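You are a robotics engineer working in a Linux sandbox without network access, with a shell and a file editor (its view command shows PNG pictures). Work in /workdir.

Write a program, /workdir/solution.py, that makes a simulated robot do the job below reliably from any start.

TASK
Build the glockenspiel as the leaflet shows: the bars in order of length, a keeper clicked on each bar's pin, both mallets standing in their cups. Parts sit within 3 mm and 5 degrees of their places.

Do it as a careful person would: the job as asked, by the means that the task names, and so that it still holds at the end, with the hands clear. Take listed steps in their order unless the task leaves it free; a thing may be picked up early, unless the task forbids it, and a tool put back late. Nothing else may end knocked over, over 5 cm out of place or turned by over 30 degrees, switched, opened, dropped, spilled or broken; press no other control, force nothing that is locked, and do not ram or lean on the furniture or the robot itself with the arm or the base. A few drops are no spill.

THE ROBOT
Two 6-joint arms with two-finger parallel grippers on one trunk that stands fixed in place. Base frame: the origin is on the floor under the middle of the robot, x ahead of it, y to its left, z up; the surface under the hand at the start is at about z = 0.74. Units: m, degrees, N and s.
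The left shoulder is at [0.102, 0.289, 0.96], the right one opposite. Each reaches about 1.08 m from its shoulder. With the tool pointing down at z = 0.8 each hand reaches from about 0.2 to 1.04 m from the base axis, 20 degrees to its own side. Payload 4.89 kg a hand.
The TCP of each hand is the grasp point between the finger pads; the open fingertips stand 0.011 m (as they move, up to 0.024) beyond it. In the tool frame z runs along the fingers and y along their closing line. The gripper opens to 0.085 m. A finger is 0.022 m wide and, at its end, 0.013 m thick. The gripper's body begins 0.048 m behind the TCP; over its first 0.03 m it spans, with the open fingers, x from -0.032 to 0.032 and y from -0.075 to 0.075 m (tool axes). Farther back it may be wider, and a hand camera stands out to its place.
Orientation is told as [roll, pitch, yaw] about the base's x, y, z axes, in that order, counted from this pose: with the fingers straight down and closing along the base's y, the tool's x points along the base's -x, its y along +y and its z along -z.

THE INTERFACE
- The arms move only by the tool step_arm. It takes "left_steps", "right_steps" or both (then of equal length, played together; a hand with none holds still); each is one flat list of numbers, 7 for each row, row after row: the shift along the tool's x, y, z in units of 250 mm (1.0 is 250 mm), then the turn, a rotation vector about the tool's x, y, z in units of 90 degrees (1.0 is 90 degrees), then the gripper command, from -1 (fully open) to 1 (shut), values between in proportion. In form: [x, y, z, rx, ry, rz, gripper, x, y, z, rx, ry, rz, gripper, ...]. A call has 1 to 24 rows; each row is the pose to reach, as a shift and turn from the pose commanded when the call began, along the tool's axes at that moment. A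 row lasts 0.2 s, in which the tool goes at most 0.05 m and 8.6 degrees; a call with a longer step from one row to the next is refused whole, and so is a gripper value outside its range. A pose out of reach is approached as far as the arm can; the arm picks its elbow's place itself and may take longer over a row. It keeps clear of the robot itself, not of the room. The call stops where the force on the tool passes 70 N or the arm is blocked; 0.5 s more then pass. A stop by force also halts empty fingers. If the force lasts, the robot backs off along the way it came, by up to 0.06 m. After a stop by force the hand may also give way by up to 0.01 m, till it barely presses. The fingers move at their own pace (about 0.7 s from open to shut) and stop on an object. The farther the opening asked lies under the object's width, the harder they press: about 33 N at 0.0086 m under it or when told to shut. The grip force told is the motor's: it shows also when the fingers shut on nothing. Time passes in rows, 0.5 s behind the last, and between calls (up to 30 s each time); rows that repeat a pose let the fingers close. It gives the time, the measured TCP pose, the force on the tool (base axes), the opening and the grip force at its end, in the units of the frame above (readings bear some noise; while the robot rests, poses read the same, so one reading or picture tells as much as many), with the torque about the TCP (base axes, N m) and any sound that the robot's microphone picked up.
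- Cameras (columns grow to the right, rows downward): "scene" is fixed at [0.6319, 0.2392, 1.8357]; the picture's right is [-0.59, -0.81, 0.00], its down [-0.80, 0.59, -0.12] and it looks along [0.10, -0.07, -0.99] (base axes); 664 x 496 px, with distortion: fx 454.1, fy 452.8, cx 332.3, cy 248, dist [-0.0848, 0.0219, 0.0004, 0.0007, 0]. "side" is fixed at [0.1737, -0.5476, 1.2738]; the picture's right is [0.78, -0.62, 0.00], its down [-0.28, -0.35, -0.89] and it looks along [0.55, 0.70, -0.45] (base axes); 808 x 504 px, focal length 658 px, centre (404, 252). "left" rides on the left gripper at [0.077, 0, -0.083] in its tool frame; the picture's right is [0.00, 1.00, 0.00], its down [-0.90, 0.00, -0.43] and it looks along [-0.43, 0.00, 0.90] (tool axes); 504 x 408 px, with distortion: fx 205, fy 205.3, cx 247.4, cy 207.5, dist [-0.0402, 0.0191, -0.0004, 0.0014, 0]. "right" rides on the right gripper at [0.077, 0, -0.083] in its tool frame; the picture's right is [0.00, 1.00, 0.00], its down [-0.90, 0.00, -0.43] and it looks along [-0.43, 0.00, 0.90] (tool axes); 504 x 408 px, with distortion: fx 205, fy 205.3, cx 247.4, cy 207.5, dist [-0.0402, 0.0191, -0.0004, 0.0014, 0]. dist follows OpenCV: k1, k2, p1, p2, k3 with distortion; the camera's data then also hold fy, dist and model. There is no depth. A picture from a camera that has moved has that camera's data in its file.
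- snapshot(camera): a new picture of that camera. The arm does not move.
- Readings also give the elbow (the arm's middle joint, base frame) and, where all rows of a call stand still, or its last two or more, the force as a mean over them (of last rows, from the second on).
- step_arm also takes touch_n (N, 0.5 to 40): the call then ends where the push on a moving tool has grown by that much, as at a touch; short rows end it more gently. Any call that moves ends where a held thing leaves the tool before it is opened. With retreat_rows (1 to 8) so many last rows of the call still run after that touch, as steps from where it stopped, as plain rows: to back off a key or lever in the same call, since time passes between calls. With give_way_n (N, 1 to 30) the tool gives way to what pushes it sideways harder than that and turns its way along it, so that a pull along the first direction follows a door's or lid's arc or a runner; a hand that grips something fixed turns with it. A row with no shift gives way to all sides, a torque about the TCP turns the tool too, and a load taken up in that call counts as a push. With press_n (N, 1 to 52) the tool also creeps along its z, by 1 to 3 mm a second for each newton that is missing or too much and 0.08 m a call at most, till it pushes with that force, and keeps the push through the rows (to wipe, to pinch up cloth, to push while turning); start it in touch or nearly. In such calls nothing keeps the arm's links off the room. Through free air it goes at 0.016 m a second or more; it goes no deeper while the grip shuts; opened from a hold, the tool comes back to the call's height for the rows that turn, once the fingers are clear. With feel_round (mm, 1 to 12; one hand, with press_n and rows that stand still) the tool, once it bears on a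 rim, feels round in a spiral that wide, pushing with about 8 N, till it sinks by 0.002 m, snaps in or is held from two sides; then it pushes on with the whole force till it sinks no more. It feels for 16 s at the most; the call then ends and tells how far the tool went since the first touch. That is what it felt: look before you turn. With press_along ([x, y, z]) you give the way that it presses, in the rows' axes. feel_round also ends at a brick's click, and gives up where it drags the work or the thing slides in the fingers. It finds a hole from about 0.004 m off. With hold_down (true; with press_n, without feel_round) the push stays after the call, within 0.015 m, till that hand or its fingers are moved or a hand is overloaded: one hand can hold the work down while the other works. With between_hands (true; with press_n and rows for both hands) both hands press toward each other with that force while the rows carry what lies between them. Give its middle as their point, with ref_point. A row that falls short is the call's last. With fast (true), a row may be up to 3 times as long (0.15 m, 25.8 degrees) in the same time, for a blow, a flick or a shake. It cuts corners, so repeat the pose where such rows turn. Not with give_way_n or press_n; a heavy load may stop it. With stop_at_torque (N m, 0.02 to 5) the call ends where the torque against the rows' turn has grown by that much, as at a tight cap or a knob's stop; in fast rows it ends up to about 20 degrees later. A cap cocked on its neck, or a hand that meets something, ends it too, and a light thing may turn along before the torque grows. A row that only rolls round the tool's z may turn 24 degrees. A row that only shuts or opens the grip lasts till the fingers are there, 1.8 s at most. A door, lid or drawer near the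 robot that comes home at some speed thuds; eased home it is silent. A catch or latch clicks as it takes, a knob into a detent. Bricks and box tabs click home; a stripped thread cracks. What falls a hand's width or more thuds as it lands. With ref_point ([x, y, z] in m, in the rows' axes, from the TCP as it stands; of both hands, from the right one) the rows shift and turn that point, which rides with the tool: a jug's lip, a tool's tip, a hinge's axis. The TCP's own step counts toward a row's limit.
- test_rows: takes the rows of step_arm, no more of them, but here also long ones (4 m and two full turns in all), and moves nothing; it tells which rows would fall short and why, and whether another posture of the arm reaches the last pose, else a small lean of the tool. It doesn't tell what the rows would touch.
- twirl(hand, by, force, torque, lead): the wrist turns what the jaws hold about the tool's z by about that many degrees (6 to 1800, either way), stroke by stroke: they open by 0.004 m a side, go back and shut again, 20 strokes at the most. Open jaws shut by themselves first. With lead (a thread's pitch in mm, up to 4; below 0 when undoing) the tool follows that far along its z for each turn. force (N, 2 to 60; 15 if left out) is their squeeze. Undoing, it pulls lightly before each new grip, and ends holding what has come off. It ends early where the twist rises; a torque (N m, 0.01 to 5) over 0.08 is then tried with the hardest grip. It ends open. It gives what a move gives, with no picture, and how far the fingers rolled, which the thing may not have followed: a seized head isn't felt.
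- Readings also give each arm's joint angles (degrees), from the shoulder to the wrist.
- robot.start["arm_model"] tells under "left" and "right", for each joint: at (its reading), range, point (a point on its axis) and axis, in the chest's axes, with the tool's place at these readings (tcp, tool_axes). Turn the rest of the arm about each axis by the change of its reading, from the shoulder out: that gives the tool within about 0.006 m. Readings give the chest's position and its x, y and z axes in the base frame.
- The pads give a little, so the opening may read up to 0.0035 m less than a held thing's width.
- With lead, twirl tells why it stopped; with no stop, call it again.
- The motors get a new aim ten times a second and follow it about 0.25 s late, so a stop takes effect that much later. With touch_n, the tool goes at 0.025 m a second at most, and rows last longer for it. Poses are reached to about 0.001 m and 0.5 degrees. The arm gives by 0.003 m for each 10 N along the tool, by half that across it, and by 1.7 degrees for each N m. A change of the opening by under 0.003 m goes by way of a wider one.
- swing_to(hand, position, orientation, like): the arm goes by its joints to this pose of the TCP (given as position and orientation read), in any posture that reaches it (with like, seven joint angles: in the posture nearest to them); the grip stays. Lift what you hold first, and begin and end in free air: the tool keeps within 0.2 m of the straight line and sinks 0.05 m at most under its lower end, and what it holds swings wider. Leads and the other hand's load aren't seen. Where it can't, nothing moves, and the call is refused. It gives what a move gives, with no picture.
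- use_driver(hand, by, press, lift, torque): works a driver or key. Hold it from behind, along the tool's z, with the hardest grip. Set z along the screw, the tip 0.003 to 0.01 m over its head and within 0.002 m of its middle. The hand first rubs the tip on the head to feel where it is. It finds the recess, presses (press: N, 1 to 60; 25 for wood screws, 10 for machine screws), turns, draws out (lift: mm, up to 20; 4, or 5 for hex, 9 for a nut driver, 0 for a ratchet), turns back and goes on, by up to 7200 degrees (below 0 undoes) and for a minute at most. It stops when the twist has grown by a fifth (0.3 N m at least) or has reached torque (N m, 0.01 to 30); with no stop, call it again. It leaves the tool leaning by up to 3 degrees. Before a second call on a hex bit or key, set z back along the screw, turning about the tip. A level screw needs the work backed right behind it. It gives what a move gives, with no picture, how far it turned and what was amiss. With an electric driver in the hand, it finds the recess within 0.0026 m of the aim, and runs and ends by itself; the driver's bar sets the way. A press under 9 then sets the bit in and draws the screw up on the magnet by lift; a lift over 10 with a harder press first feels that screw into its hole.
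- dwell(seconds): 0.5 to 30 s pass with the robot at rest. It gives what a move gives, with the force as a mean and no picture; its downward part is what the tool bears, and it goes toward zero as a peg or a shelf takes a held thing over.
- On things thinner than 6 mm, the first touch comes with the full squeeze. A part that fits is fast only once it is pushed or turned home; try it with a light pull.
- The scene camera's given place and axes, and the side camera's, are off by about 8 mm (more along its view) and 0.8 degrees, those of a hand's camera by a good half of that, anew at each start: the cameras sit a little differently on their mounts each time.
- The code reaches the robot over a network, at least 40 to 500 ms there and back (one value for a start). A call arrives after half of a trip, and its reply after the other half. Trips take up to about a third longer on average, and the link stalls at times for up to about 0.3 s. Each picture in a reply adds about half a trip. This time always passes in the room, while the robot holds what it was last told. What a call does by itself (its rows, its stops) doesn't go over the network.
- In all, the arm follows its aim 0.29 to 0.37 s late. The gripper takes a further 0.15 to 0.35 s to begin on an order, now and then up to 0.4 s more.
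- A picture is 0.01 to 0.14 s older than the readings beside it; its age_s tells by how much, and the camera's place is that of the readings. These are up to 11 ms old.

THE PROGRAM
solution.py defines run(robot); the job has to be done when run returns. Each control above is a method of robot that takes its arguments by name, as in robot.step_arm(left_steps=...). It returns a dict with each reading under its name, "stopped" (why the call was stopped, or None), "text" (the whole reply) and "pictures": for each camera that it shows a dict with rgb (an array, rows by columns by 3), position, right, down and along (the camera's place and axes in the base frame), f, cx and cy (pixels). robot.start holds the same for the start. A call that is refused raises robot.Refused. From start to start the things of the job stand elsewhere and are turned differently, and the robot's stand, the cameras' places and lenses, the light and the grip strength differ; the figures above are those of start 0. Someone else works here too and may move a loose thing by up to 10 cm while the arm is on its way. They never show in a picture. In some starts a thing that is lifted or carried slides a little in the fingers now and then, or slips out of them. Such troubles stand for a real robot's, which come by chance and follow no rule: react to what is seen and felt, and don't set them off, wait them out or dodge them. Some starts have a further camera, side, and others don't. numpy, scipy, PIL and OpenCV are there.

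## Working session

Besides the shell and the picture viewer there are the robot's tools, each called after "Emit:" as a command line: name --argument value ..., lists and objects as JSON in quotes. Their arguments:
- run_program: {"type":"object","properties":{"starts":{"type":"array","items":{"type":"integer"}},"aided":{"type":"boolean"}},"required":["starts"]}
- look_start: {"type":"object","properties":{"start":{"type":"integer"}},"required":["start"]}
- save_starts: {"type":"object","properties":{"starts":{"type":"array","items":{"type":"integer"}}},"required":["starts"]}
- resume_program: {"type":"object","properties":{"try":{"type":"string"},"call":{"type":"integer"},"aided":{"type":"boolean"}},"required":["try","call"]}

Start 0 reads:
t: 0.0
left_position: [0.5684, 0.441, 0.9971]
left_orientation: [0.0, 0.0, 0.0]
left_force: [0.0, 0.2, -0.5]
left_wrist_torque: [0.01, 0.01, 0.02]
left_gripper_width: 0.0854
left_finger_force: 0.1
left_joint angles: [-17.7, 3.6, 0.0, 108.1, 111.7, 90.0, -17.7]
left_elbow: [0.0889, 0.4219, 1.3826]
right_position: [0.5439, -0.1348, 1.0852]
right_orientation: [0.1, 0.0, -0.1]
right_force: [0.4, -0.1, 0.0]
right_wrist_torque: [-0.01, -0.01, 0.02]
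right_gripper_width: 0.0852
right_finger_force: 0.0
right_joint angles: [16.7, 7.7, 0.0, 90.2, 98.0, 90.0, 16.7]
right_elbow: [0.1103, -0.3962, 1.3813]
chest position: [0.0002, 0.0, 0.9598]
chest axes: [[1.0, -0.0004, 0.0], [0.0004, 1.0, 0.0], [0.0, 0.0, 1.0]]
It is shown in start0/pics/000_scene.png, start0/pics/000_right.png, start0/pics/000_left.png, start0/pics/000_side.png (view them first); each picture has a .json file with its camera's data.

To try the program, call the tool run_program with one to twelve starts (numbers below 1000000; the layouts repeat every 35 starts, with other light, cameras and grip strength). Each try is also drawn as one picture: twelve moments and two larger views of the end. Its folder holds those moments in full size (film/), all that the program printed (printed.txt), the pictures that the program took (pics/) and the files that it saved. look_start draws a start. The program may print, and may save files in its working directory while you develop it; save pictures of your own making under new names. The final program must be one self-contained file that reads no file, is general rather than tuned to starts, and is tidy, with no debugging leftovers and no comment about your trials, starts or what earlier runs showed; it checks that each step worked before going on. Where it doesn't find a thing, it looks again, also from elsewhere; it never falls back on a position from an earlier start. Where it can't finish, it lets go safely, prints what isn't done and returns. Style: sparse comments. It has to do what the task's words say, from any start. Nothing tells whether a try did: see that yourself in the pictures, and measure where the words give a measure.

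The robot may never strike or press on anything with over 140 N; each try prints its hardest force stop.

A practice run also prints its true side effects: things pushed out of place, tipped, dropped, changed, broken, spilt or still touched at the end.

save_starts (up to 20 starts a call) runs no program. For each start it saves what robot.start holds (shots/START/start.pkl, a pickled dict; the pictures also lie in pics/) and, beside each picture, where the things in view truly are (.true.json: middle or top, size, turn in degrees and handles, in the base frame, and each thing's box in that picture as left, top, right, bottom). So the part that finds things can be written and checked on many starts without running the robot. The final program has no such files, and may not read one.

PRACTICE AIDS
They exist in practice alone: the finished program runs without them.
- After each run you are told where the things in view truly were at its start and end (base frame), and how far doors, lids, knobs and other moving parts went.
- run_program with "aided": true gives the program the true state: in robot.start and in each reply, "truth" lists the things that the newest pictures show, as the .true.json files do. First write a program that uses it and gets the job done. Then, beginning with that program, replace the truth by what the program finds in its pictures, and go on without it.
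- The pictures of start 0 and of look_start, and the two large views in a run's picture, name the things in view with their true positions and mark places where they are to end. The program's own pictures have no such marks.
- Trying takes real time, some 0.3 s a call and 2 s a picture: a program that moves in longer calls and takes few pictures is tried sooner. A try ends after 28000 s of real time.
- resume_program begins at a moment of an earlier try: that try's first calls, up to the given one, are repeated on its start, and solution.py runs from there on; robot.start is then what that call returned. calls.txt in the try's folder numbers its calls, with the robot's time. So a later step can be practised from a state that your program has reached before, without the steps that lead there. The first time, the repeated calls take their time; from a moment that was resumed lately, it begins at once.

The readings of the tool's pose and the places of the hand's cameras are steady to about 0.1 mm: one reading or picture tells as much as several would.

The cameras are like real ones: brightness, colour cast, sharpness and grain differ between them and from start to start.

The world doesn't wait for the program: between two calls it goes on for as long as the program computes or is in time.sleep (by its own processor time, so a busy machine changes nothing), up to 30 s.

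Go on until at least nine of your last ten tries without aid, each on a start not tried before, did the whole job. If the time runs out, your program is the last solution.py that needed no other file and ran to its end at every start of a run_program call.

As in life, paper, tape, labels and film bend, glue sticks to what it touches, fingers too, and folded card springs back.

```bash
cd /workdir; ls -laR . | head -50; for f in start0/pics/*.json; do echo $f; cat $f; echo; done; nproc; free -g; python3 -c "import cv2, scipy, numpy, sys; print(cv2.__version__, scipy.__version__, numpy.__version__, sys.version)"
```

```text
.:
total 16
drwxr-xr-x  4 agent agent 4096 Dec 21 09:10 .
drwxr-xr-x 22 root  root  4096 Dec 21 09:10 ..
drwxr-xr-x  2 agent agent 4096 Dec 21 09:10 pics
drwxr-xr-x  3 agent agent 4096 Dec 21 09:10 start0

./pics:
total 8
drwxr-xr-x 2 agent agent 4096 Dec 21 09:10 .
drwxr-xr-x 4 agent agent 4096 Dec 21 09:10 ..

./start0:
total 12
drwxr-xr-x 3 agent agent 4096 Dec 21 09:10 .
drwxr-xr-x 4 agent agent 4096 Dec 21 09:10 ..
drwxr-xr-x 2 agent agent 4096 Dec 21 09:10 pics

./start0/pics:
total 1588
drwxr-xr-x 2 agent agent   4096 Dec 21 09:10 .
drwxr-xr-x 3 agent agent   4096 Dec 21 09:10 ..
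-rw-r--r-- 1 agent agent    276 Jan  1  1970 000_left.json
-rw-r--r-- 1 agent agent 258276 Jan  1  1970 000_left.png
-rw-r--r-- 1 agent agent    272 Jan  1  1970 000_right.json
-rw-r--r-- 1 agent agent 267917 Jan  1  1970 000_right.png
-rw-r--r-- 1 agent agent    277 Jan  1  1970 000_scene.json
-rw-r--r-- 1 agent agent 482619 Jan  1  1970 000_scene.png
-rw-r--r-- 1 agent agent    198 Jan  1  1970 000_side.json
-rw-r--r-- 1 agent agent 583200 Jan  1  1970 000_side.png
start0/pics/000_left.json
{"position": [0.4929, 0.4414, 1.0799], "right": [0.0014, 1.0, -0.0002], "down": [0.9029, -0.0012, 0.4299], "along": [0.4299, -0.0007, -0.9029], "f": 205.0, "cx": 247.4, "cy": 207.5, "fy": 205.3, "dist": [-0.0402, 0.0191, -0.0004, 0.0014, 0], "model": "radial", "age_s": 0.041}
start0/pics/000_right.json
{"position": [0.468, -0.1348, 1.1688], "right": [0.0019, 1.0, 0.0008], "down": [0.9025, -0.0021, 0.4307], "along": [0.4307, -0.0, -0.9025], "f": 205.0, "cx": 247.4, "cy": 207.5, "fy": 205.3, "dist": [-0.0402, 0.0191, -0.0004, 0.0014, 0], "model": "radial", "age_s": 0.036}
start0/pics/000_scene.json
{"position": [0.6319, 0.2392, 1.8357], "right": [-0.5917, -0.8061, 0.0], "down": [-0.8002, 0.5873, -0.1214], "along": [0.0978, -0.0718, -0.9926], "f": 454.1, "cx": 332.3, "cy": 248.0, "fy": 452.8, "dist": [-0.0848, 0.0219, 0.0004, 0.0007, 0], "model": "radial", "age_s": 0.084}
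start0/pics/000_side.json
{"position": [0.1737, -0.5476, 1.2738], "right": [0.7835, -0.6214, 0.0], "down": [-0.2798, -0.3528, -0.8929], "along": [0.5548, 0.6996, -0.4503], "f": 658.4, "cx": 404.0, "cy": 252.0, "age_s": 0.05}
2
               total        used        free      shared  buff/cache   available
Mem:               3           0           3           0           0           3
Swap:              0           0           0
4.12.0 1.16.1 2.3.5 3.13.15 (main, Aug  5 2026, 12:25:43) [GCC 15.3.0]
```

View /workdir/start0/pics/000_scene.png

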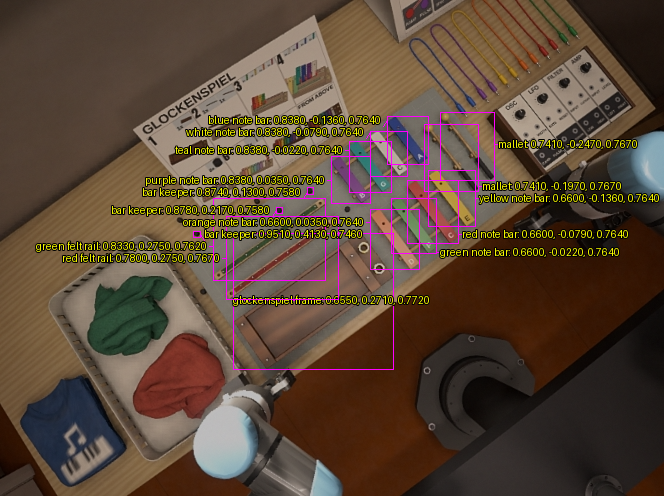

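View /workdir/start0/pics/000_right.png

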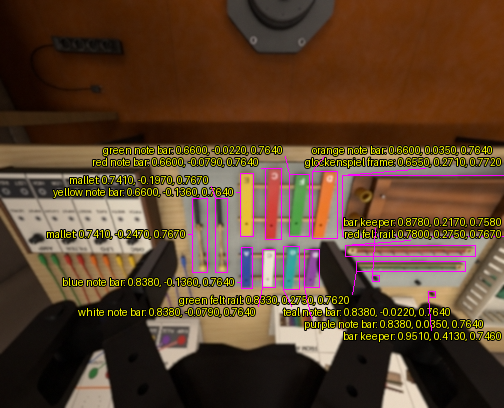

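View /workdir/start0/pics/000_left.png

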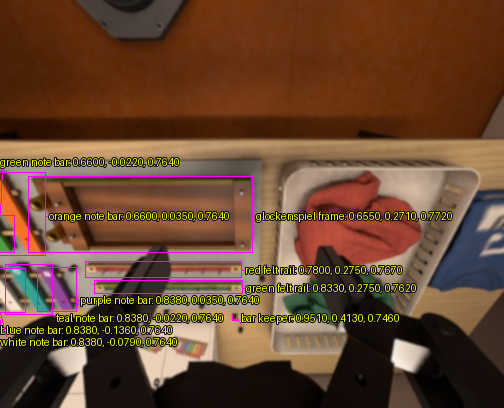

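View /workdir/start0/pics/000_side.png

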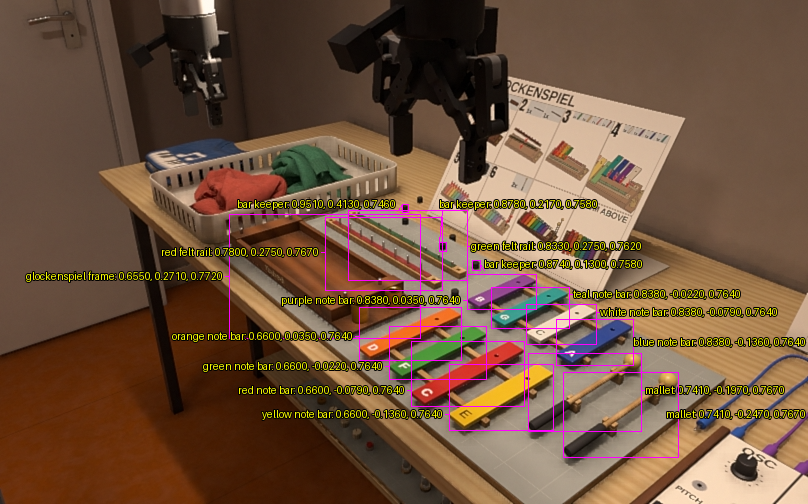

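Emit:
save_starts --starts '[0,1,2,3,4,5,6,7,8,9,10,11,12,13,14,15,16,17,18,19]'

```text
shots/0: start.pkl, pics/000_scene.true.json, pics/000_right.true.json, pics/000_left.true.json, pics/000_side.true.json
shots/1: start.pkl, pics/000_scene.true.json, pics/000_right.true.json, pics/000_left.true.json, pics/000_side.true.json
shots/2: start.pkl, pics/000_scene.true.json, pics/000_right.true.json, pics/000_left.true.json, pics/000_side.true.json
shots/3: start.pkl, pics/000_scene.true.json, pics/000_right.true.json, pics/000_left.true.json, pics/000_side.true.json
shots/4: start.pkl, pics/000_scene.true.json, pics/000_right.true.json, pics/000_left.true.json, pics/000_side.true.json
shots/5: start.pkl, pics/000_scene.true.json, pics/000_right.true.json, pics/000_left.true.json, pics/000_side.true.json
shots/6: start.pkl, pics/000_scene.true.json, pics/000_right.true.json, pics/000_left.true.json, pics/000_side.true.json
shots/7: start.pkl, pics/000_scene.true.json, pics/000_right.true.json, pics/000_left.true.json, pics/000_side.true.json
shots/8: start.pkl, pics/000_scene.true.json, pics/000_right.true.json, pics/000_left.true.json, pics/000_side.true.json
shots/9: start.pkl, pics/000_scene.true.json, pics/000_right.true.json, pics/000_left.true.json, pics/000_side.true.json
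shots/10: start.pkl, pics/000_scene.true.json, pics/000_right.true.json, pics/000_left.true.json, pics/000_side.true.json
shots/11: start.pkl, pics/000_scene.true.json, pics/000_right.true.json, pics/000_left.true.json, pics/000_side.true.json
shots/12: start.pkl, pics/000_scene.true.json, pics/000_right.true.json, pics/000_left.true.json, pics/000_side.true.json
shots/13: start.pkl, pics/000_scene.true.json, pics/000_right.true.json, pics/000_left.true.json, pics/000_side.true.json
shots/14: start.pkl, pics/000_scene.true.json, pics/000_right.true.json, pics/000_left.true.json, pics/000_side.true.json
shots/15: start.pkl, pics/000_scene.true.json, pics/000_right.true.json, pics/000_left.true.json, pics/000_side.true.json
shots/16: start.pkl, pics/000_scene.true.json, pics/000_right.true.json, pics/000_left.true.json, pics/000_side.true.json
shots/17: start.pkl, pics/000_scene.true.json, pics/000_right.true.json, pics/000_left.true.json, pics/000_side.true.json
shots/18: start.pkl, pics/000_scene.true.json, pics/000_right.true.json, pics/000_left.true.json, pics/000_side.true.json
shots/19: start.pkl, pics/000_scene.true.json, pics/000_right.true.json, pics/000_left.true.json, pics/000_side.true.json
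```

Emit:
look_start --start 1

```text
t: 0.0
left_position: [0.5758, 0.2362, 1.0336]
left_orientation: [0.0, 0.0, 0.0]
left_force: [-0.3, -0.1, -0.2]
left_wrist_torque: [-0.06, -0.01, -0.01]
left_gripper_width: 0.0853
left_finger_force: 0.1
left_joint angles: [5.4, 7.2, 0.0, 98.5, 105.7, 90.0, 5.4]
left_elbow: [0.1106, 0.4077, 1.381]
right_position: [0.5735, -0.246, 1.0351]
right_orientation: [0.0, 0.0, 0.0]
right_force: [-0.3, 0.3, -0.2]
right_wrist_torque: [-0.02, -0.01, -0.02]
right_gripper_width: 0.0852
right_finger_force: 0.0
right_joint angles: [4.4, 6.4, 0.0, 99.1, 105.6, 90.0, 4.4]
right_elbow: [0.1086, -0.4095, 1.3847]
chest position: [-0.0, 0.0001, 0.9598]
chest axes: [[1.0, -0.0004, 0.0], [0.0004, 1.0, 0.0], [0.0, 0.0, 1.0]]
pictures: runs/002_start1/pics/000_scene.png, runs/002_start1/pics/000_right.png, runs/002_start1/pics/000_left.png, runs/002_start1/pics/000_side.png
```

Emit:
save_starts --starts '[20,21,22,23,24,25,26,27,28,29,30,31,32,33,34]'

```text
shots/20: start.pkl, pics/000_scene.true.json, pics/000_right.true.json, pics/000_left.true.json, pics/000_side.true.json
shots/21: start.pkl, pics/000_scene.true.json, pics/000_right.true.json, pics/000_left.true.json, pics/000_side.true.json
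shots/22: start.pkl, pics/000_scene.true.json, pics/000_right.true.json, pics/000_left.true.json, pics/000_side.true.json
shots/23: start.pkl, pics/000_scene.true.json, pics/000_right.true.json, pics/000_left.true.json, pics/000_side.true.json
shots/24: start.pkl, pics/000_scene.true.json, pics/000_right.true.json, pics/000_left.true.json, pics/000_side.true.json
shots/25: start.pkl, pics/000_scene.true.json, pics/000_right.true.json, pics/000_left.true.json, pics/000_side.true.json
shots/26: start.pkl, pics/000_scene.true.json, pics/000_right.true.json, pics/000_left.true.json, pics/000_side.true.json
shots/27: start.pkl, pics/000_scene.true.json, pics/000_right.true.json, pics/000_left.true.json, pics/000_side.true.json
shots/28: start.pkl, pics/000_scene.true.json, pics/000_right.true.json, pics/000_left.true.json, pics/000_side.true.json
shots/29: start.pkl, pics/000_scene.true.json, pics/000_right.true.json, pics/000_left.true.json, pics/000_side.true.json
shots/30: start.pkl, pics/000_scene.true.json, pics/000_right.true.json, pics/000_left.true.json, pics/000_side.true.json
shots/31: start.pkl, pics/000_scene.true.json, pics/000_right.true.json, pics/000_left.true.json, pics/000_side.true.json
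shots/32: start.pkl, pics/000_scene.true.json, pics/000_right.true.json, pics/000_left.true.json, pics/000_side.true.json
shots/33: start.pkl, pics/000_scene.true.json, pics/000_right.true.json, pics/000_left.true.json, pics/000_side.true.json
shots/34: start.pkl, pics/000_scene.true.json, pics/000_right.true.json, pics/000_left.true.json, pics/000_side.true.json
```

```bash
cd /workdir; ls shots/0 shots/0/pics; cat shots/0/pics/000_scene.true.json; echo; cat shots/0/pics/000_side.true.json; python3 -c "
import pickle
d=pickle.load(open('shots/0/start.pkl','rb'))
for k,v in d.items():
    if k=='pictures':
        for c,p in v.items(): print(c,{a:(b if a!='rgb' else b.shape) for a,b in p.items()})
    else: print(k,':',v)
"
```

```text
shots/0:
pics
start.pkl

shots/0/pics:
000_left.json
000_left.png
000_left.true.json
000_right.json
000_right.png
000_right.true.json
000_scene.json
000_scene.png
000_scene.true.json
000_side.json
000_side.png
000_side.true.json
{"time_s": 0.0, "things": [{"name": "glockenspiel frame", "centre": [0.655, 0.271, 0.772], "size": [0.362, 0.132, 0.04], "yaw": -90.0, "tilt": 0, "foot_top_z": [0.752, 0.792], "box": [233, 233, 393, 369]}, {"name": "red felt rail", "centre": [0.78, 0.275, 0.767], "size": [0.316, 0.016, 0.029], "yaw": -90.0, "tilt": 0, "foot_top_z": [0.752, 0.781], "box": [226, 216, 338, 299]}, {"name": "green felt rail", "centre": [0.833, 0.275, 0.762], "size": [0.316, 0.016, 0.021], "yaw": -90.0, "tilt": 0, "foot_top_z": [0.752, 0.773], "box": [213, 198, 325, 280]}, {"name": "red note bar", "centre": [0.66, -0.079, 0.764], "size": [0.026, 0.17, 0.006], "yaw": -90.0, "tilt": 0, "foot_top_z": [0.761, 0.767], "box": [407, 180, 458, 243]}, {"name": "orange note bar", "centre": [0.66, 0.035, 0.764], "size": [0.026, 0.16, 0.006], "yaw":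 -90.0, "tilt": 0, "foot_top_z": [0.761, 0.767], "box": [370, 209, 419, 269]}, {"name": "yellow note bar", "centre": [0.66, -0.136, 0.764], "size": [0.026, 0.152, 0.006], "yaw": -90.0, "tilt": 0, "foot_top_z": [0.761, 0.767], "box": [428, 170, 475, 226]}, {"name": "green note bar", "centre": [0.66, -0.022, 0.764], "size": [0.026, 0.147, 0.006], "yaw": -90.0, "tilt": 0, "foot_top_z": [0.761, 0.767], "box": [391, 198, 436, 253]}, {"name": "teal note bar", "centre": [0.838, -0.022, 0.764], "size": [0.026, 0.139, 0.006], "yaw": -90.0, "tilt": 0, "foot_top_z": [0.761, 0.767], "box": [349, 141, 391, 192]}, {"name": "blue note bar", "centre": [0.838, -0.136, 0.764], "size": [0.026, 0.131, 0.006], "yaw": -90.0, "tilt": 0, "foot_top_z": [0.761, 0.767], "box": [387, 116, 428, 164]}, {"name": "purple note bar", "centre": [0.838, 0.035, 0.764], "size": [0.026, 0.124, 0.006], "yaw": -90.0, "tilt": 0, "foot_top_z": [0.761, 0.767], "box": [331, 156, 370, 203]}, {"name": "white note bar", "centre": [0.838, -0.079, 0.764], "size": [0.026, 0.12, 0.006], "yaw": -90.0, "tilt": 0, "foot_top_z": [0.761, 0.767], "box": [370, 131, 407, 176]}, {"name": "mallet", "centre": [0.741, -0.197, 0.767], "size": [0.022, 0.022, 0.202], "yaw": -90.0, "tilt": 90, "foot_top_z": [0.757, 0.778], "box": [424, 124, 478, 191]}, {"name": "mallet", "centre": [0.741, -0.247, 0.767], "size": [0.022, 0.022, 0.202], "yaw": -90.0, "tilt": 90, "foot_top_z": [0.757, 0.778], "box": [440, 112, 494, 180]}, {"name": "bar keeper", "centre": [0.878, 0.217, 0.758], "size": [0.013, 0.013, 0.012], "yaw": -83.0, "tilt": 0, "foot_top_z": [0.752, 0.764], "box": [276, 207, 282, 213]}, {"name": "bar keeper", "centre": [0.951, 0.413, 0.746], "size": [0.013, 0.013, 0.012], "yaw": -105.0, "tilt": 0, "foot_top_z": [0.74, 0.752], "box": [193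, 231, 200, 237]}, {"name": "bar keeper", "centre": [0.874, 0.13, 0.758], "size": [0.013, 0.013, 0.012], "yaw": 109.0, "tilt": 0, "foot_top_z": [0.752, 0.764], "box": [307, 187, 313, 194]}]}
{"time_s": 0.0, "things": [{"name": "glockenspiel frame", "centre": [0.655, 0.271, 0.772], "size": [0.362, 0.132, 0.04], "yaw": -90.0, "tilt": 0, "foot_top_z": [0.752, 0.792], "box": [229, 214, 420, 338]}, {"name": "red felt rail", "centre": [0.78, 0.275, 0.767], "size": [0.316, 0.016, 0.029], "yaw": -90.0, "tilt": 0, "foot_top_z": [0.752, 0.781], "box": [325, 217, 442, 290]}, {"name": "green felt rail", "centre": [0.833, 0.275, 0.762], "size": [0.316, 0.016, 0.021], "yaw": -90.0, "tilt": 0, "foot_top_z": [0.752, 0.773], "box": [348, 210, 467, 280]}, {"name": "red note bar", "centre": [0.66, -0.079, 0.764], "size": [0.026, 0.17, 0.006], "yaw": -90.0, "tilt": 0, "foot_top_z": [0.761, 0.767], "box": [411, 341, 524, 406]}, {"name": "orange note bar", "centre": [0.66, 0.035, 0.764], "size": [0.026, 0.16, 0.006], "yaw": -90.0, "tilt": 0, "foot_top_z": [0.761, 0.767], "box": [359, 307, 461, 360]}, {"name": "yellow note bar", "centre": [0.66, -0.136, 0.764], "size": [0.026, 0.152, 0.006], "yaw": -90.0, "tilt": 0, "foot_top_z": [0.761, 0.767], "box": [449, 364, 553, 430]}, {"name": "green note bar", "centre": [0.66, -0.022, 0.764], "size": [0.026, 0.147, 0.006], "yaw": -90.0, "tilt": 0, "foot_top_z": [0.761, 0.767], "box": [389, 326, 486, 379]}, {"name": "teal note bar", "centre": [0.838, -0.022, 0.764], "size": [0.026, 0.139, 0.006], "yaw": -90.0, "tilt": 0, "foot_top_z": [0.761, 0.767], "box": [491, 287, 569, 328]}, {"name": "blue note bar", "centre": [0.838, -0.136, 0.764], "size": [0.026, 0.131, 0.006], "yaw": -90.0, "tilt": 0, "foot_top_z": [0.761, 0.767], "box": [556, 319, 633, 365]},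 {"name": "purple note bar", "centre": [0.838, 0.035, 0.764], "size": [0.026, 0.124, 0.006], "yaw": -90.0, "tilt": 0, "foot_top_z": [0.761, 0.767], "box": [467, 274, 536, 309]}, {"name": "white note bar", "centre": [0.838, -0.079, 0.764], "size": [0.026, 0.12, 0.006], "yaw": -90.0, "tilt": 0, "foot_top_z": [0.761, 0.767], "box": [526, 304, 596, 344]}, {"name": "mallet", "centre": [0.741, -0.197, 0.767], "size": [0.022, 0.022, 0.202], "yaw": -90.0, "tilt": 90, "foot_top_z": [0.757, 0.778], "box": [528, 353, 641, 431]}, {"name": "mallet", "centre": [0.741, -0.247, 0.767], "size": [0.022, 0.022, 0.202], "yaw": -90.0, "tilt": 90, "foot_top_z": [0.757, 0.778], "box": [563, 372, 678, 457]}, {"name": "bar keeper", "centre": [0.878, 0.217, 0.758], "size": [0.013, 0.013, 0.012], "yaw": -83.0, "tilt": 0, "foot_top_z": [0.752, 0.764], "box": [439, 242, 446, 251]}, {"name": "bar keeper", "centre": [0.951, 0.413, 0.746], "size": [0.013, 0.013, 0.012], "yaw": -105.0, "tilt": 0, "foot_top_z": [0.74, 0.752], "box": [402, 204, 408, 212]}, {"name": "bar keeper", "centre": [0.874, 0.13, 0.758], "size": [0.013, 0.013, 0.012], "yaw": 109.0, "tilt": 0, "foot_top_z": [0.752, 0.764], "box": [472, 260, 480, 270]}]}stopped : None
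text : t: 0.0
left_position: [0.5684, 0.441, 0.9971]
left_orientation: [0.0, 0.0, 0.0]
left_force: [0.0, 0.2, -0.5]
left_wrist_torque: [0.01, 0.01, 0.02]
left_gripper_width: 0.0854
left_finger_force: 0.1
left_joint angles: [-17.7, 3.6, 0.0, 108.1, 111.7, 90.0, -17.7]
left_elbow: [0.0889, 0.4219, 1.3826]
right_position: [0.5439, -0.1348, 1.0852]
right_orientation: [0.1, 0.0, -0.1]
right_force: [0.4, -0.1, 0.0]
right_wrist_torque: [-0.01, -0.01, 0.02]
right_gripper_width: 0.0852
right_finger_force: 0.0
right_joint angles: [16.7, 7.7, 0.0, 90.2, 98.0, 90.0, 16.7]
right_elbow: [0.1103, -0.3962, 1.3813]
chest position: [0.0002, 0.0, 0.9598]
chest axes: [[1.0, -0.0004, 0.0], [0.0004, 1.0, 0.0], [0.0, 0.0, 1.0]]
t : 0.0
left_position : [0.5684, 0.441, 0.9971]
left_orientation : [0.0, 0.0, 0.0]
left_force : [0.0, 0.2, -0.5]
left_wrist_torque : [0.01, 0.01, 0.02]
left_gripper_width : 0.0854
left_finger_force : 0.1
left_joint angles : [-17.7, 3.6, 0.0, 108.1, 111.7, 90.0, -17.7]
left_elbow : [0.0889, 0.4219, 1.3826]
right_position : [0.5439, -0.1348, 1.0852]
right_orientation : [0.1, 0.0, -0.1]
right_force : [0.4, -0.1, 0.0]
right_wrist_torque : [-0.01, -0.01, 0.02]
right_gripper_width : 0.0852
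right_finger_force : 0.0
right_joint angles : [16.7, 7.7, 0.0, 90.2, 98.0, 90.0, 16.7]
right_elbow : [0.1103, -0.3962, 1.3813]
chest position : [0.0002, 0.0, 0.9598]
chest axes : [[1.0, -0.0004, 0.0], [0.0004, 1.0, 0.0], [0.0, 0.0, 1.0]]
scene {'position': array([0.6319, 0.2392, 1.8357]), 'right': array([-0.5917, -0.8061,  0.    ]), 'down': array([-0.8002,  0.5873, -0.1214]), 'along': array([ 0.0978, -0.0718, -0.9926]), 'f': 454.1, 'cx': 332.3, 'cy': 248.0, 'fy': 452.8, 'dist': array([-0.0848,  0.0219,  0.0004,  0.0007,  0.    ]), 'model': 'radial', 'age_s': 0.084, 'rgb': (496, 664, 3)}
right {'position': array([ 0.468 , -0.1348,  1.1688]), 'right': array([1.9e-03, 1.0e+00, 8.0e-04]), 'down': array([ 0.9025, -0.0021,  0.4307]), 'along': array([ 0.4307, -0.    , -0.9025]), 'f': 205.0, 'cx': 247.4, 'cy': 207.5, 'fy': 205.3, 'dist': array([-0.0402,  0.0191, -0.0004,  0.0014,  0.    ]), 'model': 'radial', 'age_s': 0.036, 'rgb': (408, 504, 3)}
left {'position': array([0.4929, 0.4414, 1.0799]), 'right': array([ 1.4e-03,  1.0e+00, -2.0e-04]), 'down': array([ 0.9029, -0.0012,  0.4299]), 'along': array([ 4.299e-01, -7.000e-04, -9.029e-01]), 'f': 205.0, 'cx': 247.4, 'cy': 207.5, 'fy': 205.3, 'dist': array([-0.0402,  0.0191, -0.0004,  0.0014,  0.    ]), 'model': 'radial', 'age_s': 0.041, 'rgb': (408, 504, 3)}
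side {'position': array([ 0.1737, -0.5476,  1.2738]), 'right': array([ 0.7835, -0.6214,  0.    ]), 'down': array([-0.2798, -0.3528, -0.8929]), 'along': array([ 0.5548,  0.6996, -0.4503]), 'f': 658.4, 'cx': 404.0, 'cy': 252.0, 'age_s': 0.05, 'rgb': (504, 808, 3)}
arm_model : {'left': {'at': [-17.68, 3.59, 0.0, 108.13, 111.72, 90.0, -17.7], 'range': [[-170.0, 170.0], [-95.0, 112.0], [0.0, 0.0], [2.0, 164.0], [-66.0, 273.0], [-170.0, 170.0], [-175.0, 175.0]], 'point': [[0.06, 0.42, 0.0], [0.1019, 0.2885, 0.0], [0.1019, 0.2885, 0.0], [0.0875, 0.4214, 0.4242], [0.4344, 0.532, 0.2791], [0.473, 0.411, 0.2791], [0.5683, 0.4414, 0.1791]], 'axis': [[0.0, 0.0, -1.0], [-0.3037, 0.9528, 0.0], [0.0, 0.0, 0.0], [-0.3037, 0.9528, 0.0], [0.3037, -0.9528, 0.0], [0.9528, 0.3037, -0.0001], [0.0001, 0.0001, 1.0]], 'slides': [False, False, False, False, False, False, False], 'tcp': [0.5683, 0.4414, 0.0371], 'tool_axes': [[-1.0, 0.0004, 0.0001], [0.0004, 1.0, -0.0001], [-0.0001, -0.0001, -1.0]]}, 'right': {'at': [16.7, 7.71, 0.0, 90.22, 98.0, 89.95, 16.74], 'range': [[-170.0, 170.0], [-95.0, 112.0], [0.0, 0.0], [2.0, 164.0], [-66.0, 273.0], [-170.0, 170.0], [-175.0, 175.0]], 'point': [[0.06, -0.42, 0.0], [0.0204, -0.2878, 0.0], [0.0204, -0.2878, 0.0], [0.1126, -0.3969, 0.4212], [0.4845, -0.2854, 0.3671], [0.448, -0.1637, 0.3671], [0.5439, -0.1349, 0.2672]], 'axis': [[0.0, 0.0, 1.0], [-0.2873, 0.9578, 0.0], [0.0, 0.0, 0.0], [-0.2873, 0.9578, 0.0], [0.2873, -0.9578, 0.0], [-0.9578, -0.2873, -0.0011], [0.0009, 0.0011, -1.0]], 'slides': [False, False, False, False, False, False, False], 'tcp': [0.544, -0.1347, 0.1251], 'tool_axes': [[-1.0, 0.0008, -0.0009], [0.0008, 1.0, 0.0011], [0.0009, 0.0011, -1.0]]}}
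```

View /workdir/runs/002_start1/pics/000_side.png

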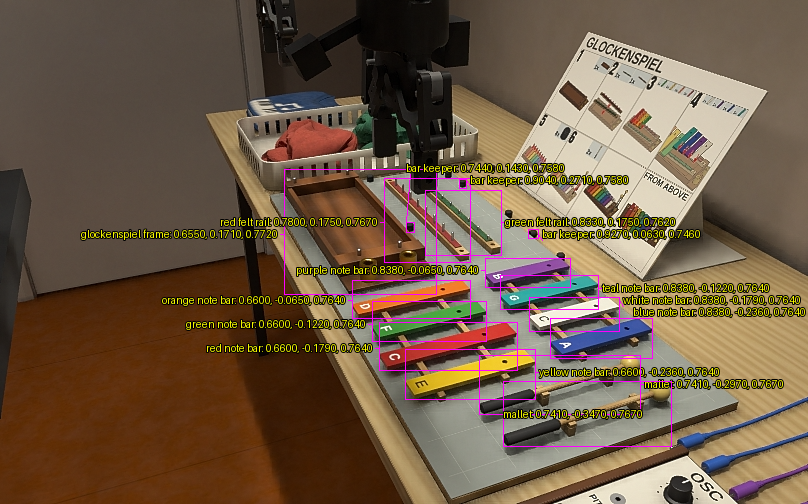

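```bash
cd /workdir; cat > tab.py <<'E'
import json,glob,pickle
for s in range(35):
    T={}
    ks=set()
    for c in ['scene','side','left','right']:
        try: d=json.load(open(f'shots/{s}/pics/000_{c}.true.json'))
        except: print('no',c); continue
        for t in d['things']:
            T[(t['name'],tuple(t['centre']))]=t
    d=pickle.load(open(f'shots/{s}/start.pkl','rb'))
    print('==',s,d['left_position'],d['right_position'],list(d['pictures']), d['chest position'])
    out=[]
    for (n,c),t in T.items():
        out.append(f"{n.replace(' note bar','').replace('glockenspiel ','').replace(' felt rail','R').replace('bar keeper','k')}({c[0]:.3f},{c[1]:.3f},{c[2]:.3f}|{t['yaw']:.0f}{'|T%d'%t['tilt'] if t['tilt'] else ''})")
    print(' '.join(out))
E
python3 tab.py | cut -c1-900 | head -40
```

```text
== 0 [0.5684, 0.441, 0.9971] [0.5439, -0.1348, 1.0852] ['scene', 'right', 'left', 'side'] [0.0002, 0.0, 0.9598]
frame(0.655,0.271,0.772|-90) redR(0.780,0.275,0.767|-90) greenR(0.833,0.275,0.762|-90) red(0.660,-0.079,0.764|-90) orange(0.660,0.035,0.764|-90) yellow(0.660,-0.136,0.764|-90) green(0.660,-0.022,0.764|-90) teal(0.838,-0.022,0.764|-90) blue(0.838,-0.136,0.764|-90) purple(0.838,0.035,0.764|-90) white(0.838,-0.079,0.764|-90) mallet(0.741,-0.197,0.767|-90|T90) mallet(0.741,-0.247,0.767|-90|T90) k(0.878,0.217,0.758|-83) k(0.951,0.413,0.746|-105) k(0.874,0.130,0.758|109)
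== 1 [0.5758, 0.2362, 1.0336] [0.5735, -0.246, 1.0351] ['scene', 'right', 'left', 'side'] [-0.0, 0.0001, 0.9598]
frame(0.655,0.171,0.772|-90) redR(0.780,0.175,0.767|-90) greenR(0.833,0.175,0.762|-90) red(0.660,-0.179,0.764|-90) orange(0.660,-0.065,0.764|-90) yellow(0.660,-0.236,0.764|-90) green(0.660,-0.122,0.764|-90) teal(0.838,-0.122,0.764|-90) blue(0.838,-0.236,0.764|-90) purple(0.838,-0.065,0.764|-90) white(0.838,-0.179,0.764|-90) mallet(0.741,-0.297,0.767|-90|T90) mallet(0.741,-0.347,0.767|-90|T90) k(0.904,0.271,0.758|-87) k(0.927,0.063,0.746|88|T90) k(0.744,0.143,0.758|70)
== 2 [0.6777, 0.382, 1.0893] [0.5233, -0.2008, 1.0905] ['scene', 'right', 'left', 'side'] [0.0001, 0.0, 0.9599]
frame(0.655,0.221,0.772|-90) redR(0.780,0.225,0.767|-90) greenR(0.833,0.225,0.762|-90) red(0.660,-0.129,0.764|-90) orange(0.660,-0.015,0.764|-90) yellow(0.660,-0.186,0.764|-90) green(0.660,-0.072,0.764|-90) teal(0.838,-0.072,0.764|-90) blue(0.838,-0.186,0.764|-90) purple(0.838,-0.015,0.764|-90) white(0.838,-0.129,0.764|-90) mallet(0.741,-0.247,0.767|-90|T90) mallet(0.741,-0.297,0.767|-90|T90) k(0.968,0.375,0.746|-179) k(0.867,0.400,0.758|-101) k(0.913,0.161,0.758|129)
== 3 [0.6042, 0.4563, 1.0356] [0.555, -0.077, 1.0647] ['scene', 'right', 'left', 'side'] [0.0001, -0.0, 0.9599]
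frame(0.643,0.322,0.772|-90) redR(0.768,0.326,0.767|-90) greenR(0.821,0.326,0.762|-90) red(0.649,-0.028,0.764|-90) orange(0.649,0.086,0.764|-90) yellow(0.649,-0.085,0.764|-90) green(0.649,0.029,0.764|-90) teal(0.827,0.029,0.764|-90) blue(0.827,-0.085,0.764|-90) purple(0.827,0.086,0.764|-90) white(0.827,-0.028,0.764|-90) mallet(0.731,-0.146,0.767|-90|T90) mallet(0.731,-0.196,0.767|-90|T90) k(0.881,0.377,0.758|94) k(0.852,0.123,0.758|-68) k(0.937,0.462,0.746|-164)
== 4 [0.6135, 0.206, 1.0125] [0.5899, -0.2477, 0.9977] ['scene', 'right', 'left', 'side'] [-0.0001, 0.0003, 0.9598]
frame(0.655,0.171,0.772|-90) redR(0.767,0.147,0.767|82) greenR(0.833,0.175,0.762|-90) red(0.660,-0.179,0.764|-90) orange(0.660,-0.065,0.764|-90) yellow(0.660,-0.236,0.764|-90) green(0.660,-0.122,0.764|-90) teal(0.838,-0.122,0.764|-90) blue(0.838,-0.236,0.764|-90) purple(0.838,-0.065,0.764|-90) white(0.838,-0.179,0.764|-90) mallet(0.741,-0.297,0.767|-90|T90) mallet(0.741,-0.347,0.767|-90|T90) k(0.902,0.112,0.758|-151) k(0.964,0.359,0.746|107) k(1.002,0.250,0.746|5)
== 5 [0.543, 0.3391, 1.0753] [0.6503, -0.1719, 1.0604] ['scene', 'right', 'left', 'side'] [-0.0001, -0.0, 0.96]
frame(0.655,0.221,0.772|-90) redR(0.780,0.225,0.767|-90) greenR(0.833,0.225,0.762|-90) red(0.660,-0.129,0.764|-90) orange(0.660,-0.015,0.764|-90) yellow(0.660,-0.186,0.764|-90) green(0.660,-0.072,0.764|-90) teal(0.838,-0.072,0.764|-90) blue(0.838,-0.186,0.764|-90) purple(0.838,-0.015,0.764|-90) white(0.838,-0.129,0.764|-90) mallet(0.741,-0.247,0.767|-90|T90) mallet(0.741,-0.297,0.767|-90|T90) k(0.958,0.394,0.746|-58) k(0.892,0.385,0.758|-78) k(1.015,0.336,0.746|-121)
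== 6 [0.6237, 0.3785, 1.0248] [0.6251, -0.1689, 1.0793] ['scene', 'right', 'left', 'side'] [-0.0, -0.0001, 0.9599]
frame(0.705,0.271,0.772|-90) redR(0.830,0.275,0.767|-90) greenR(0.883,0.275,0.762|-90) red(0.710,-0.079,0.764|-90) orange(0.710,0.035,0.764|-90) yellow(0.710,-0.136,0.764|-90) green(0.710,-0.022,0.764|-90) teal(0.888,-0.022,0.764|-90) blue(0.888,-0.136,0.764|-90) purple(0.888,0.035,0.764|-90) white(0.888,-0.079,0.764|-90) mallet(0.791,-0.197,0.767|-90|T90) mallet(0.791,-0.247,0.767|-90|T90) k(0.942,0.111,0.758|-169) k(0.853,0.461,0.758|175) k(0.980,0.381,0.746|-143)
== 7 [0.4909, 0.2705, 1.0932] [0.5657, -0.1875, 1.0726] ['scene', 'right', 'left', 'side'] [-0.0, 0.0, 0.9599]
frame(0.705,0.271,0.772|-90) redR(0.830,0.275,0.767|-90) greenR(0.883,0.275,0.762|-90) red(0.710,-0.079,0.764|-90) orange(0.710,0.035,0.764|-90) yellow(0.710,-0.136,0.764|-90) green(0.710,-0.022,0.764|-90) teal(0.888,-0.022,0.764|-90) blue(0.888,-0.136,0.764|-90) purple(0.888,0.035,0.764|-90) white(0.888,-0.079,0.764|-90) mallet(0.791,-0.197,0.767|-90|T90) mallet(0.791,-0.247,0.767|-90|T90) k(0.797,0.312,0.758|83) k(0.978,0.310,0.746|165) k(0.794,0.164,0.758|-40)
== 8 [0.5174, 0.2155, 1.0935] [0.6651, -0.2506, 1.0678] ['scene', 'right', 'left', 'side'] [0.0002, 0.0001, 0.96]
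frame(0.705,0.271,0.772|-90) redR(0.812,0.262,0.767|-84) greenR(0.883,0.275,0.762|-90) red(0.710,-0.079,0.764|-90) orange(0.710,0.035,0.764|-90) yellow(0.710,-0.136,0.764|-90) green(0.710,-0.022,0.764|-90) teal(0.888,-0.022,0.764|-90) blue(0.888,-0.136,0.764|-90) purple(0.888,0.035,0.764|-90) white(0.888,-0.079,0.764|-90) mallet(0.791,-0.197,0.767|-90|T90) mallet(0.791,-0.247,0.767|-90|T90) k(0.980,0.419,0.746|98) k(0.976,0.061,0.746|129) k(1.038,0.429,0.746|-29)
== 9 [0.6216, 0.2832, 1.038] [0.5451, -0.1309, 1.0686] ['scene', 'right', 'left', 'side'] [-0.0, -0.0001, 0.96]
frame(0.653,0.269,0.772|-90) redR(0.778,0.273,0.767|-90) greenR(0.831,0.274,0.762|-90) red(0.659,-0.081,0.764|-90) orange(0.658,0.033,0.764|-90) yellow(0.659,-0.138,0.764|-90) green(0.658,-0.024,0.764|-90) teal(0.836,-0.023,0.764|-90) blue(0.837,-0.137,0.764|-90) purple(0.836,0.034,0.764|-90) white(0.837,-0.080,0.764|-90) mallet(0.740,-0.199,0.767|-90|T90) mallet(0.740,-0.249,0.767|-90|T90) k(0.964,0.368,0.746|10) k(0.875,0.464,0.758|-42) k(0.941,0.198,0.746|-99)
== 10 [0.6266, 0.294, 1.0648] [0.665, -0.3543, 1.0006] ['scene', 'right', 'left', 'side'] [0.0001, 0.0001, 0.9599]
frame(0.655,0.171,0.772|-90) redR(0.780,0.175,0.767|-90) greenR(0.833,0.175,0.762|-90) red(0.660,-0.179,0.764|-90) orange(0.660,-0.065,0.764|-90) yellow(0.660,-0.236,0.764|-90) green(0.660,-0.122,0.764|-90) teal(0.838,-0.122,0.764|-90) blue(0.838,-0.236,0.764|-90) purple(0.838,-0.065,0.764|-90) white(0.838,-0.179,0.764|-90) mallet(0.741,-0.297,0.767|-90|T90) mallet(0.741,-0.347,0.767|-90|T90) k(0.878,0.288,0.758|28) k(0.937,0.114,0.746|-52) k(1.003,0.358,0.746|-131)
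== 11 [0.5549, 0.3074, 1.0127] [0.5288, -0.1858, 1.0714] ['scene', 'right', 'left', 'side'] [-0.0002, 0.0001, 0.9599]
frame(0.655,0.271,0.772|-90) redR(0.780,0.275,0.767|-90) greenR(0.833,0.275,0.762|-90) red(0.660,-0.079,0.764|-90) orange(0.660,0.035,0.764|-90) yellow(0.660,-0.136,0.764|-90) green(0.660,-0.022,0.764|-90) teal(0.838,-0.022,0.764|-90) blue(0.838,-0.136,0.764|-90) purple(0.838,0.035,0.764|-90) white(0.838,-0.079,0.764|-90) mallet(0.741,-0.197,0.767|-90|T90) mallet(0.741,-0.247,0.767|-90|T90) k(0.985,0.367,0.746|-34) k(0.903,0.152,0.758|168) k(0.932,-0.020,0.746|65)
== 12 [0.6212, 0.5108, 1.0599] [0.553, -0.0904, 1.1009] ['scene', 'right', 'left', 'side'] [-0.0, -0.0001, 0.9601]
frame(0.705,0.371,0.772|-90) redR(0.830,0.375,0.767|-90) greenR(0.883,0.375,0.762|-90) red(0.710,0.021,0.764|-90) orange(0.710,0.135,0.764|-90) yellow(0.710,-0.036,0.764|-90) green(0.710,0.078,0.764|-90) teal(0.888,0.078,0.764|-90) blue(0.888,-0.036,0.764|-90) purple(0.888,0.135,0.764|-90) white(0.888,0.021,0.764|-90) mallet(0.791,-0.097,0.767|-90|T90) mallet(0.791,-0.147,0.767|-90|T90) k(0.958,0.548,0.758|88) k(0.979,0.249,0.746|-69) k(0.953,0.191,0.758|47)
== 13 [0.5341, 0.2691, 1.0924] [0.539, -0.1542, 0.9955] ['scene', 'right', 'left', 'side'] [0.0002, 0.0001, 0.9602]
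frame(0.655,0.271,0.772|-90) redR(0.780,0.275,0.767|-90) greenR(0.833,0.275,0.762|-90) red(0.660,-0.079,0.764|-90) orange(0.660,0.035,0.764|-90) yellow(0.660,-0.136,0.764|-90) green(0.660,-0.022,0.764|-90) teal(0.838,-0.022,0.764|-90) blue(0.838,-0.136,0.764|-90) purple(0.838,0.035,0.764|-90) white(0.838,-0.079,0.764|-90) mallet(0.741,-0.197,0.767|-90|T90) mallet(0.741,-0.247,0.767|-90|T90) k(0.891,0.354,0.758|88) k(1.002,0.336,0.746|-173) k(0.952,0.413,0.746|-169)
== 14 [0.5913, 0.267, 1.0197] [0.5283, -0.1872, 1.0867] ['scene', 'right', 'left', 'side'] [-0.0001, -0.0001, 0.96]
frame(0.655,0.271,0.772|-90) redR(0.780,0.275,0.767|-90) greenR(0.833,0.275,0.762|-90) red(0.660,-0.079,0.764|-90) orange(0.660,0.035,0.764|-90) yellow(0.660,-0.136,0.764|-90) green(0.660,-0.022,0.764|-90) teal(0.838,-0.022,0.764|-90) blue(0.838,-0.136,0.764|-90) purple(0.838,0.035,0.764|-90) white(0.838,-0.079,0.764|-90) mallet(0.741,-0.197,0.767|-90|T90) mallet(0.741,-0.247,0.767|-90|T90) k(0.751,0.217,0.758|139) k(0.935,0.190,0.746|-105) k(0.899,0.280,0.758|-5)
== 15 [0.6233, 0.4006, 1.0469] [0.55, -0.1073, 1.0794] ['scene', 'right', 'left', 'side'] [0.0001, -0.0, 0.9601]
frame(0.655,0.321,0.772|-90) redR(0.780,0.325,0.767|-90) greenR(0.833,0.325,0.762|-90) red(0.660,-0.029,0.764|-90) orange(0.660,0.085,0.764|-90) yellow(0.660,-0.086,0.764|-90) green(0.660,0.028,0.764|-90) teal(0.838,0.028,0.764|-90) blue(0.838,-0.086,0.764|-90) purple(0.838,0.085,0.764|-90) white(0.838,-0.029,0.764|-90) mallet(0.741,-0.147,0.767|-90|T90) mallet(0.741,-0.197,0.767|-90|T90) k(0.926,0.503,0.746|-138) k(0.966,0.486,0.746|11) k(0.941,0.208,0.746|-153)
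== 16 [0.5233, 0.2009, 1.1053] [0.5206, -0.2074, 1.0698] ['scene', 'right', 'left', 'side'] [-0.0001, -0.0, 0.9601]
frame(0.668,0.192,0.772|-88) redR(0.780,0.175,0.767|-90) greenR(0.833,0.175,0.762|-90) red(0.660,-0.179,0.764|-90) orange(0.660,-0.065,0.764|-90) yellow(0.660,-0.236,0.764|-90) green(0.660,-0.122,0.764|-90) teal(0.838,-0.122,0.764|-90) blue(0.838,-0.236,0.764|-90) purple(0.838,-0.065,0.764|-90) white(0.838,-0.179,0.764|-90) mallet(0.741,-0.297,0.767|-90|T90) mallet(0.741,-0.347,0.767|-90|T90) k(0.875,0.118,0.758|175) k(0.780,0.355,0.758|140) k(0.927,0.350,0.746|-89|T90)
== 17 [0.5002, 0.2538, 1.102] [0.5968, -0.2111, 1.0748] ['scene', 'right', 'left', 'side'] [0.0001, -0.0, 0.96]
frame(0.655,0.171,0.772|-90) redR(0.780,0.175,0.767|-90) greenR(0.829,0.195,0.762|-96) red(0.660,-0.179,0.764|-90) orange(0.660,-0.065,0.764|-90) yellow(0.660,-0.236,0.764|-90) green(0.660,-0.122,0.764|-90) teal(0.838,-0.122,0.764|-90) blue(0.838,-0.236,0.764|-90) purple(0.838,-0.065,0.764|-90) white(0.838,-0.179,0.764|-90) mallet(0.741,-0.297,0.767|-90|T90) mallet(0.741,-0.347,0.767|-90|T90) k(0.938,0.376,0.746|36) k(0.922,0.231,0.746|-158) k(0.743,0.058,0.758|-29)
== 18 [0.6548, 0.4082, 1.0349] [0.5165, -0.2172, 1.0264] ['scene', 'right', 'left', 'side'] [0.0002, 0.0, 0.96]
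frame(0.642,0.248,0.772|-90) redR(0.780,0.225,0.767|-90) greenR(0.833,0.225,0.762|-90) red(0.660,-0.129,0.764|-90) orange(0.660,-0.015,0.764|-90) yellow(0.660,-0.186,0.764|-90) green(0.660,-0.072,0.764|-90) teal(0.838,-0.072,0.764|-90) blue(0.838,-0.186,0.764|-90) purple(0.838,-0.015,0.764|-90) white(0.838,-0.129,0.764|-90) mallet(0.741,-0.247,0.767|-90|T90) mallet(0.741,-0.297,0.767|-90|T90) k(0.959,0.355,0.746|-89) k(0.929,0.347,0.746|-90|T90) k(0.731,0.132,0.758|170)
== 19 [0.5113, 0.3307, 1.0002] [0.538, -0.1567, 1.0328] ['scene', 'right', 'left', 'side'] [-0.0, -0.0, 0.9598]
frame(0.655,0.271,0.772|-90) redR(0.780,0.275,0.767|-90) greenR(0.823,0.254,0.762|87) red(0.660,-0.079,0.764|-90) orange(0.660,0.035,0.764|-90) yellow(0.660,-0.136,0.764|-90) green(0.660,-0.022,0.764|-90) teal(0.838,-0.022,0.764|-90) blue(0.838,-0.136,0.764|-90) purple(0.838,0.035,0.764|-90) white(0.838,-0.079,0.764|-90) mallet(0.741,-0.197,0.767|-90|T90) mallet(0.741,-0.247,0.767|-90|T90) k(0.947,0.378,0.746|-66) k(0.935,0.148,0.746|176) k(0.922,0.180,0.746|97)
```

```bash
cd /workdir; mkdir -p my; cat > crop.py <<'E'
import sys,cv2
f,x0,y0,x1,y1,s,o=sys.argv[1],*map(int,sys.argv[2:6]),float(sys.argv[6]),sys.argv[7]
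im=cv2.imread(f)[y0:y1,x0:x1]
cv2.imwrite(o,cv2.resize(im,None,fx=s,fy=s,interpolation=cv2.INTER_CUBIC))
E
python3 crop.py shots/1/pics/000_side.png 500 20 790 290 4 my/a.png; python3 crop.py shots/1/pics/000_side.png 270 150 700 470 3 my/b.png
```

```text
(no output)
```

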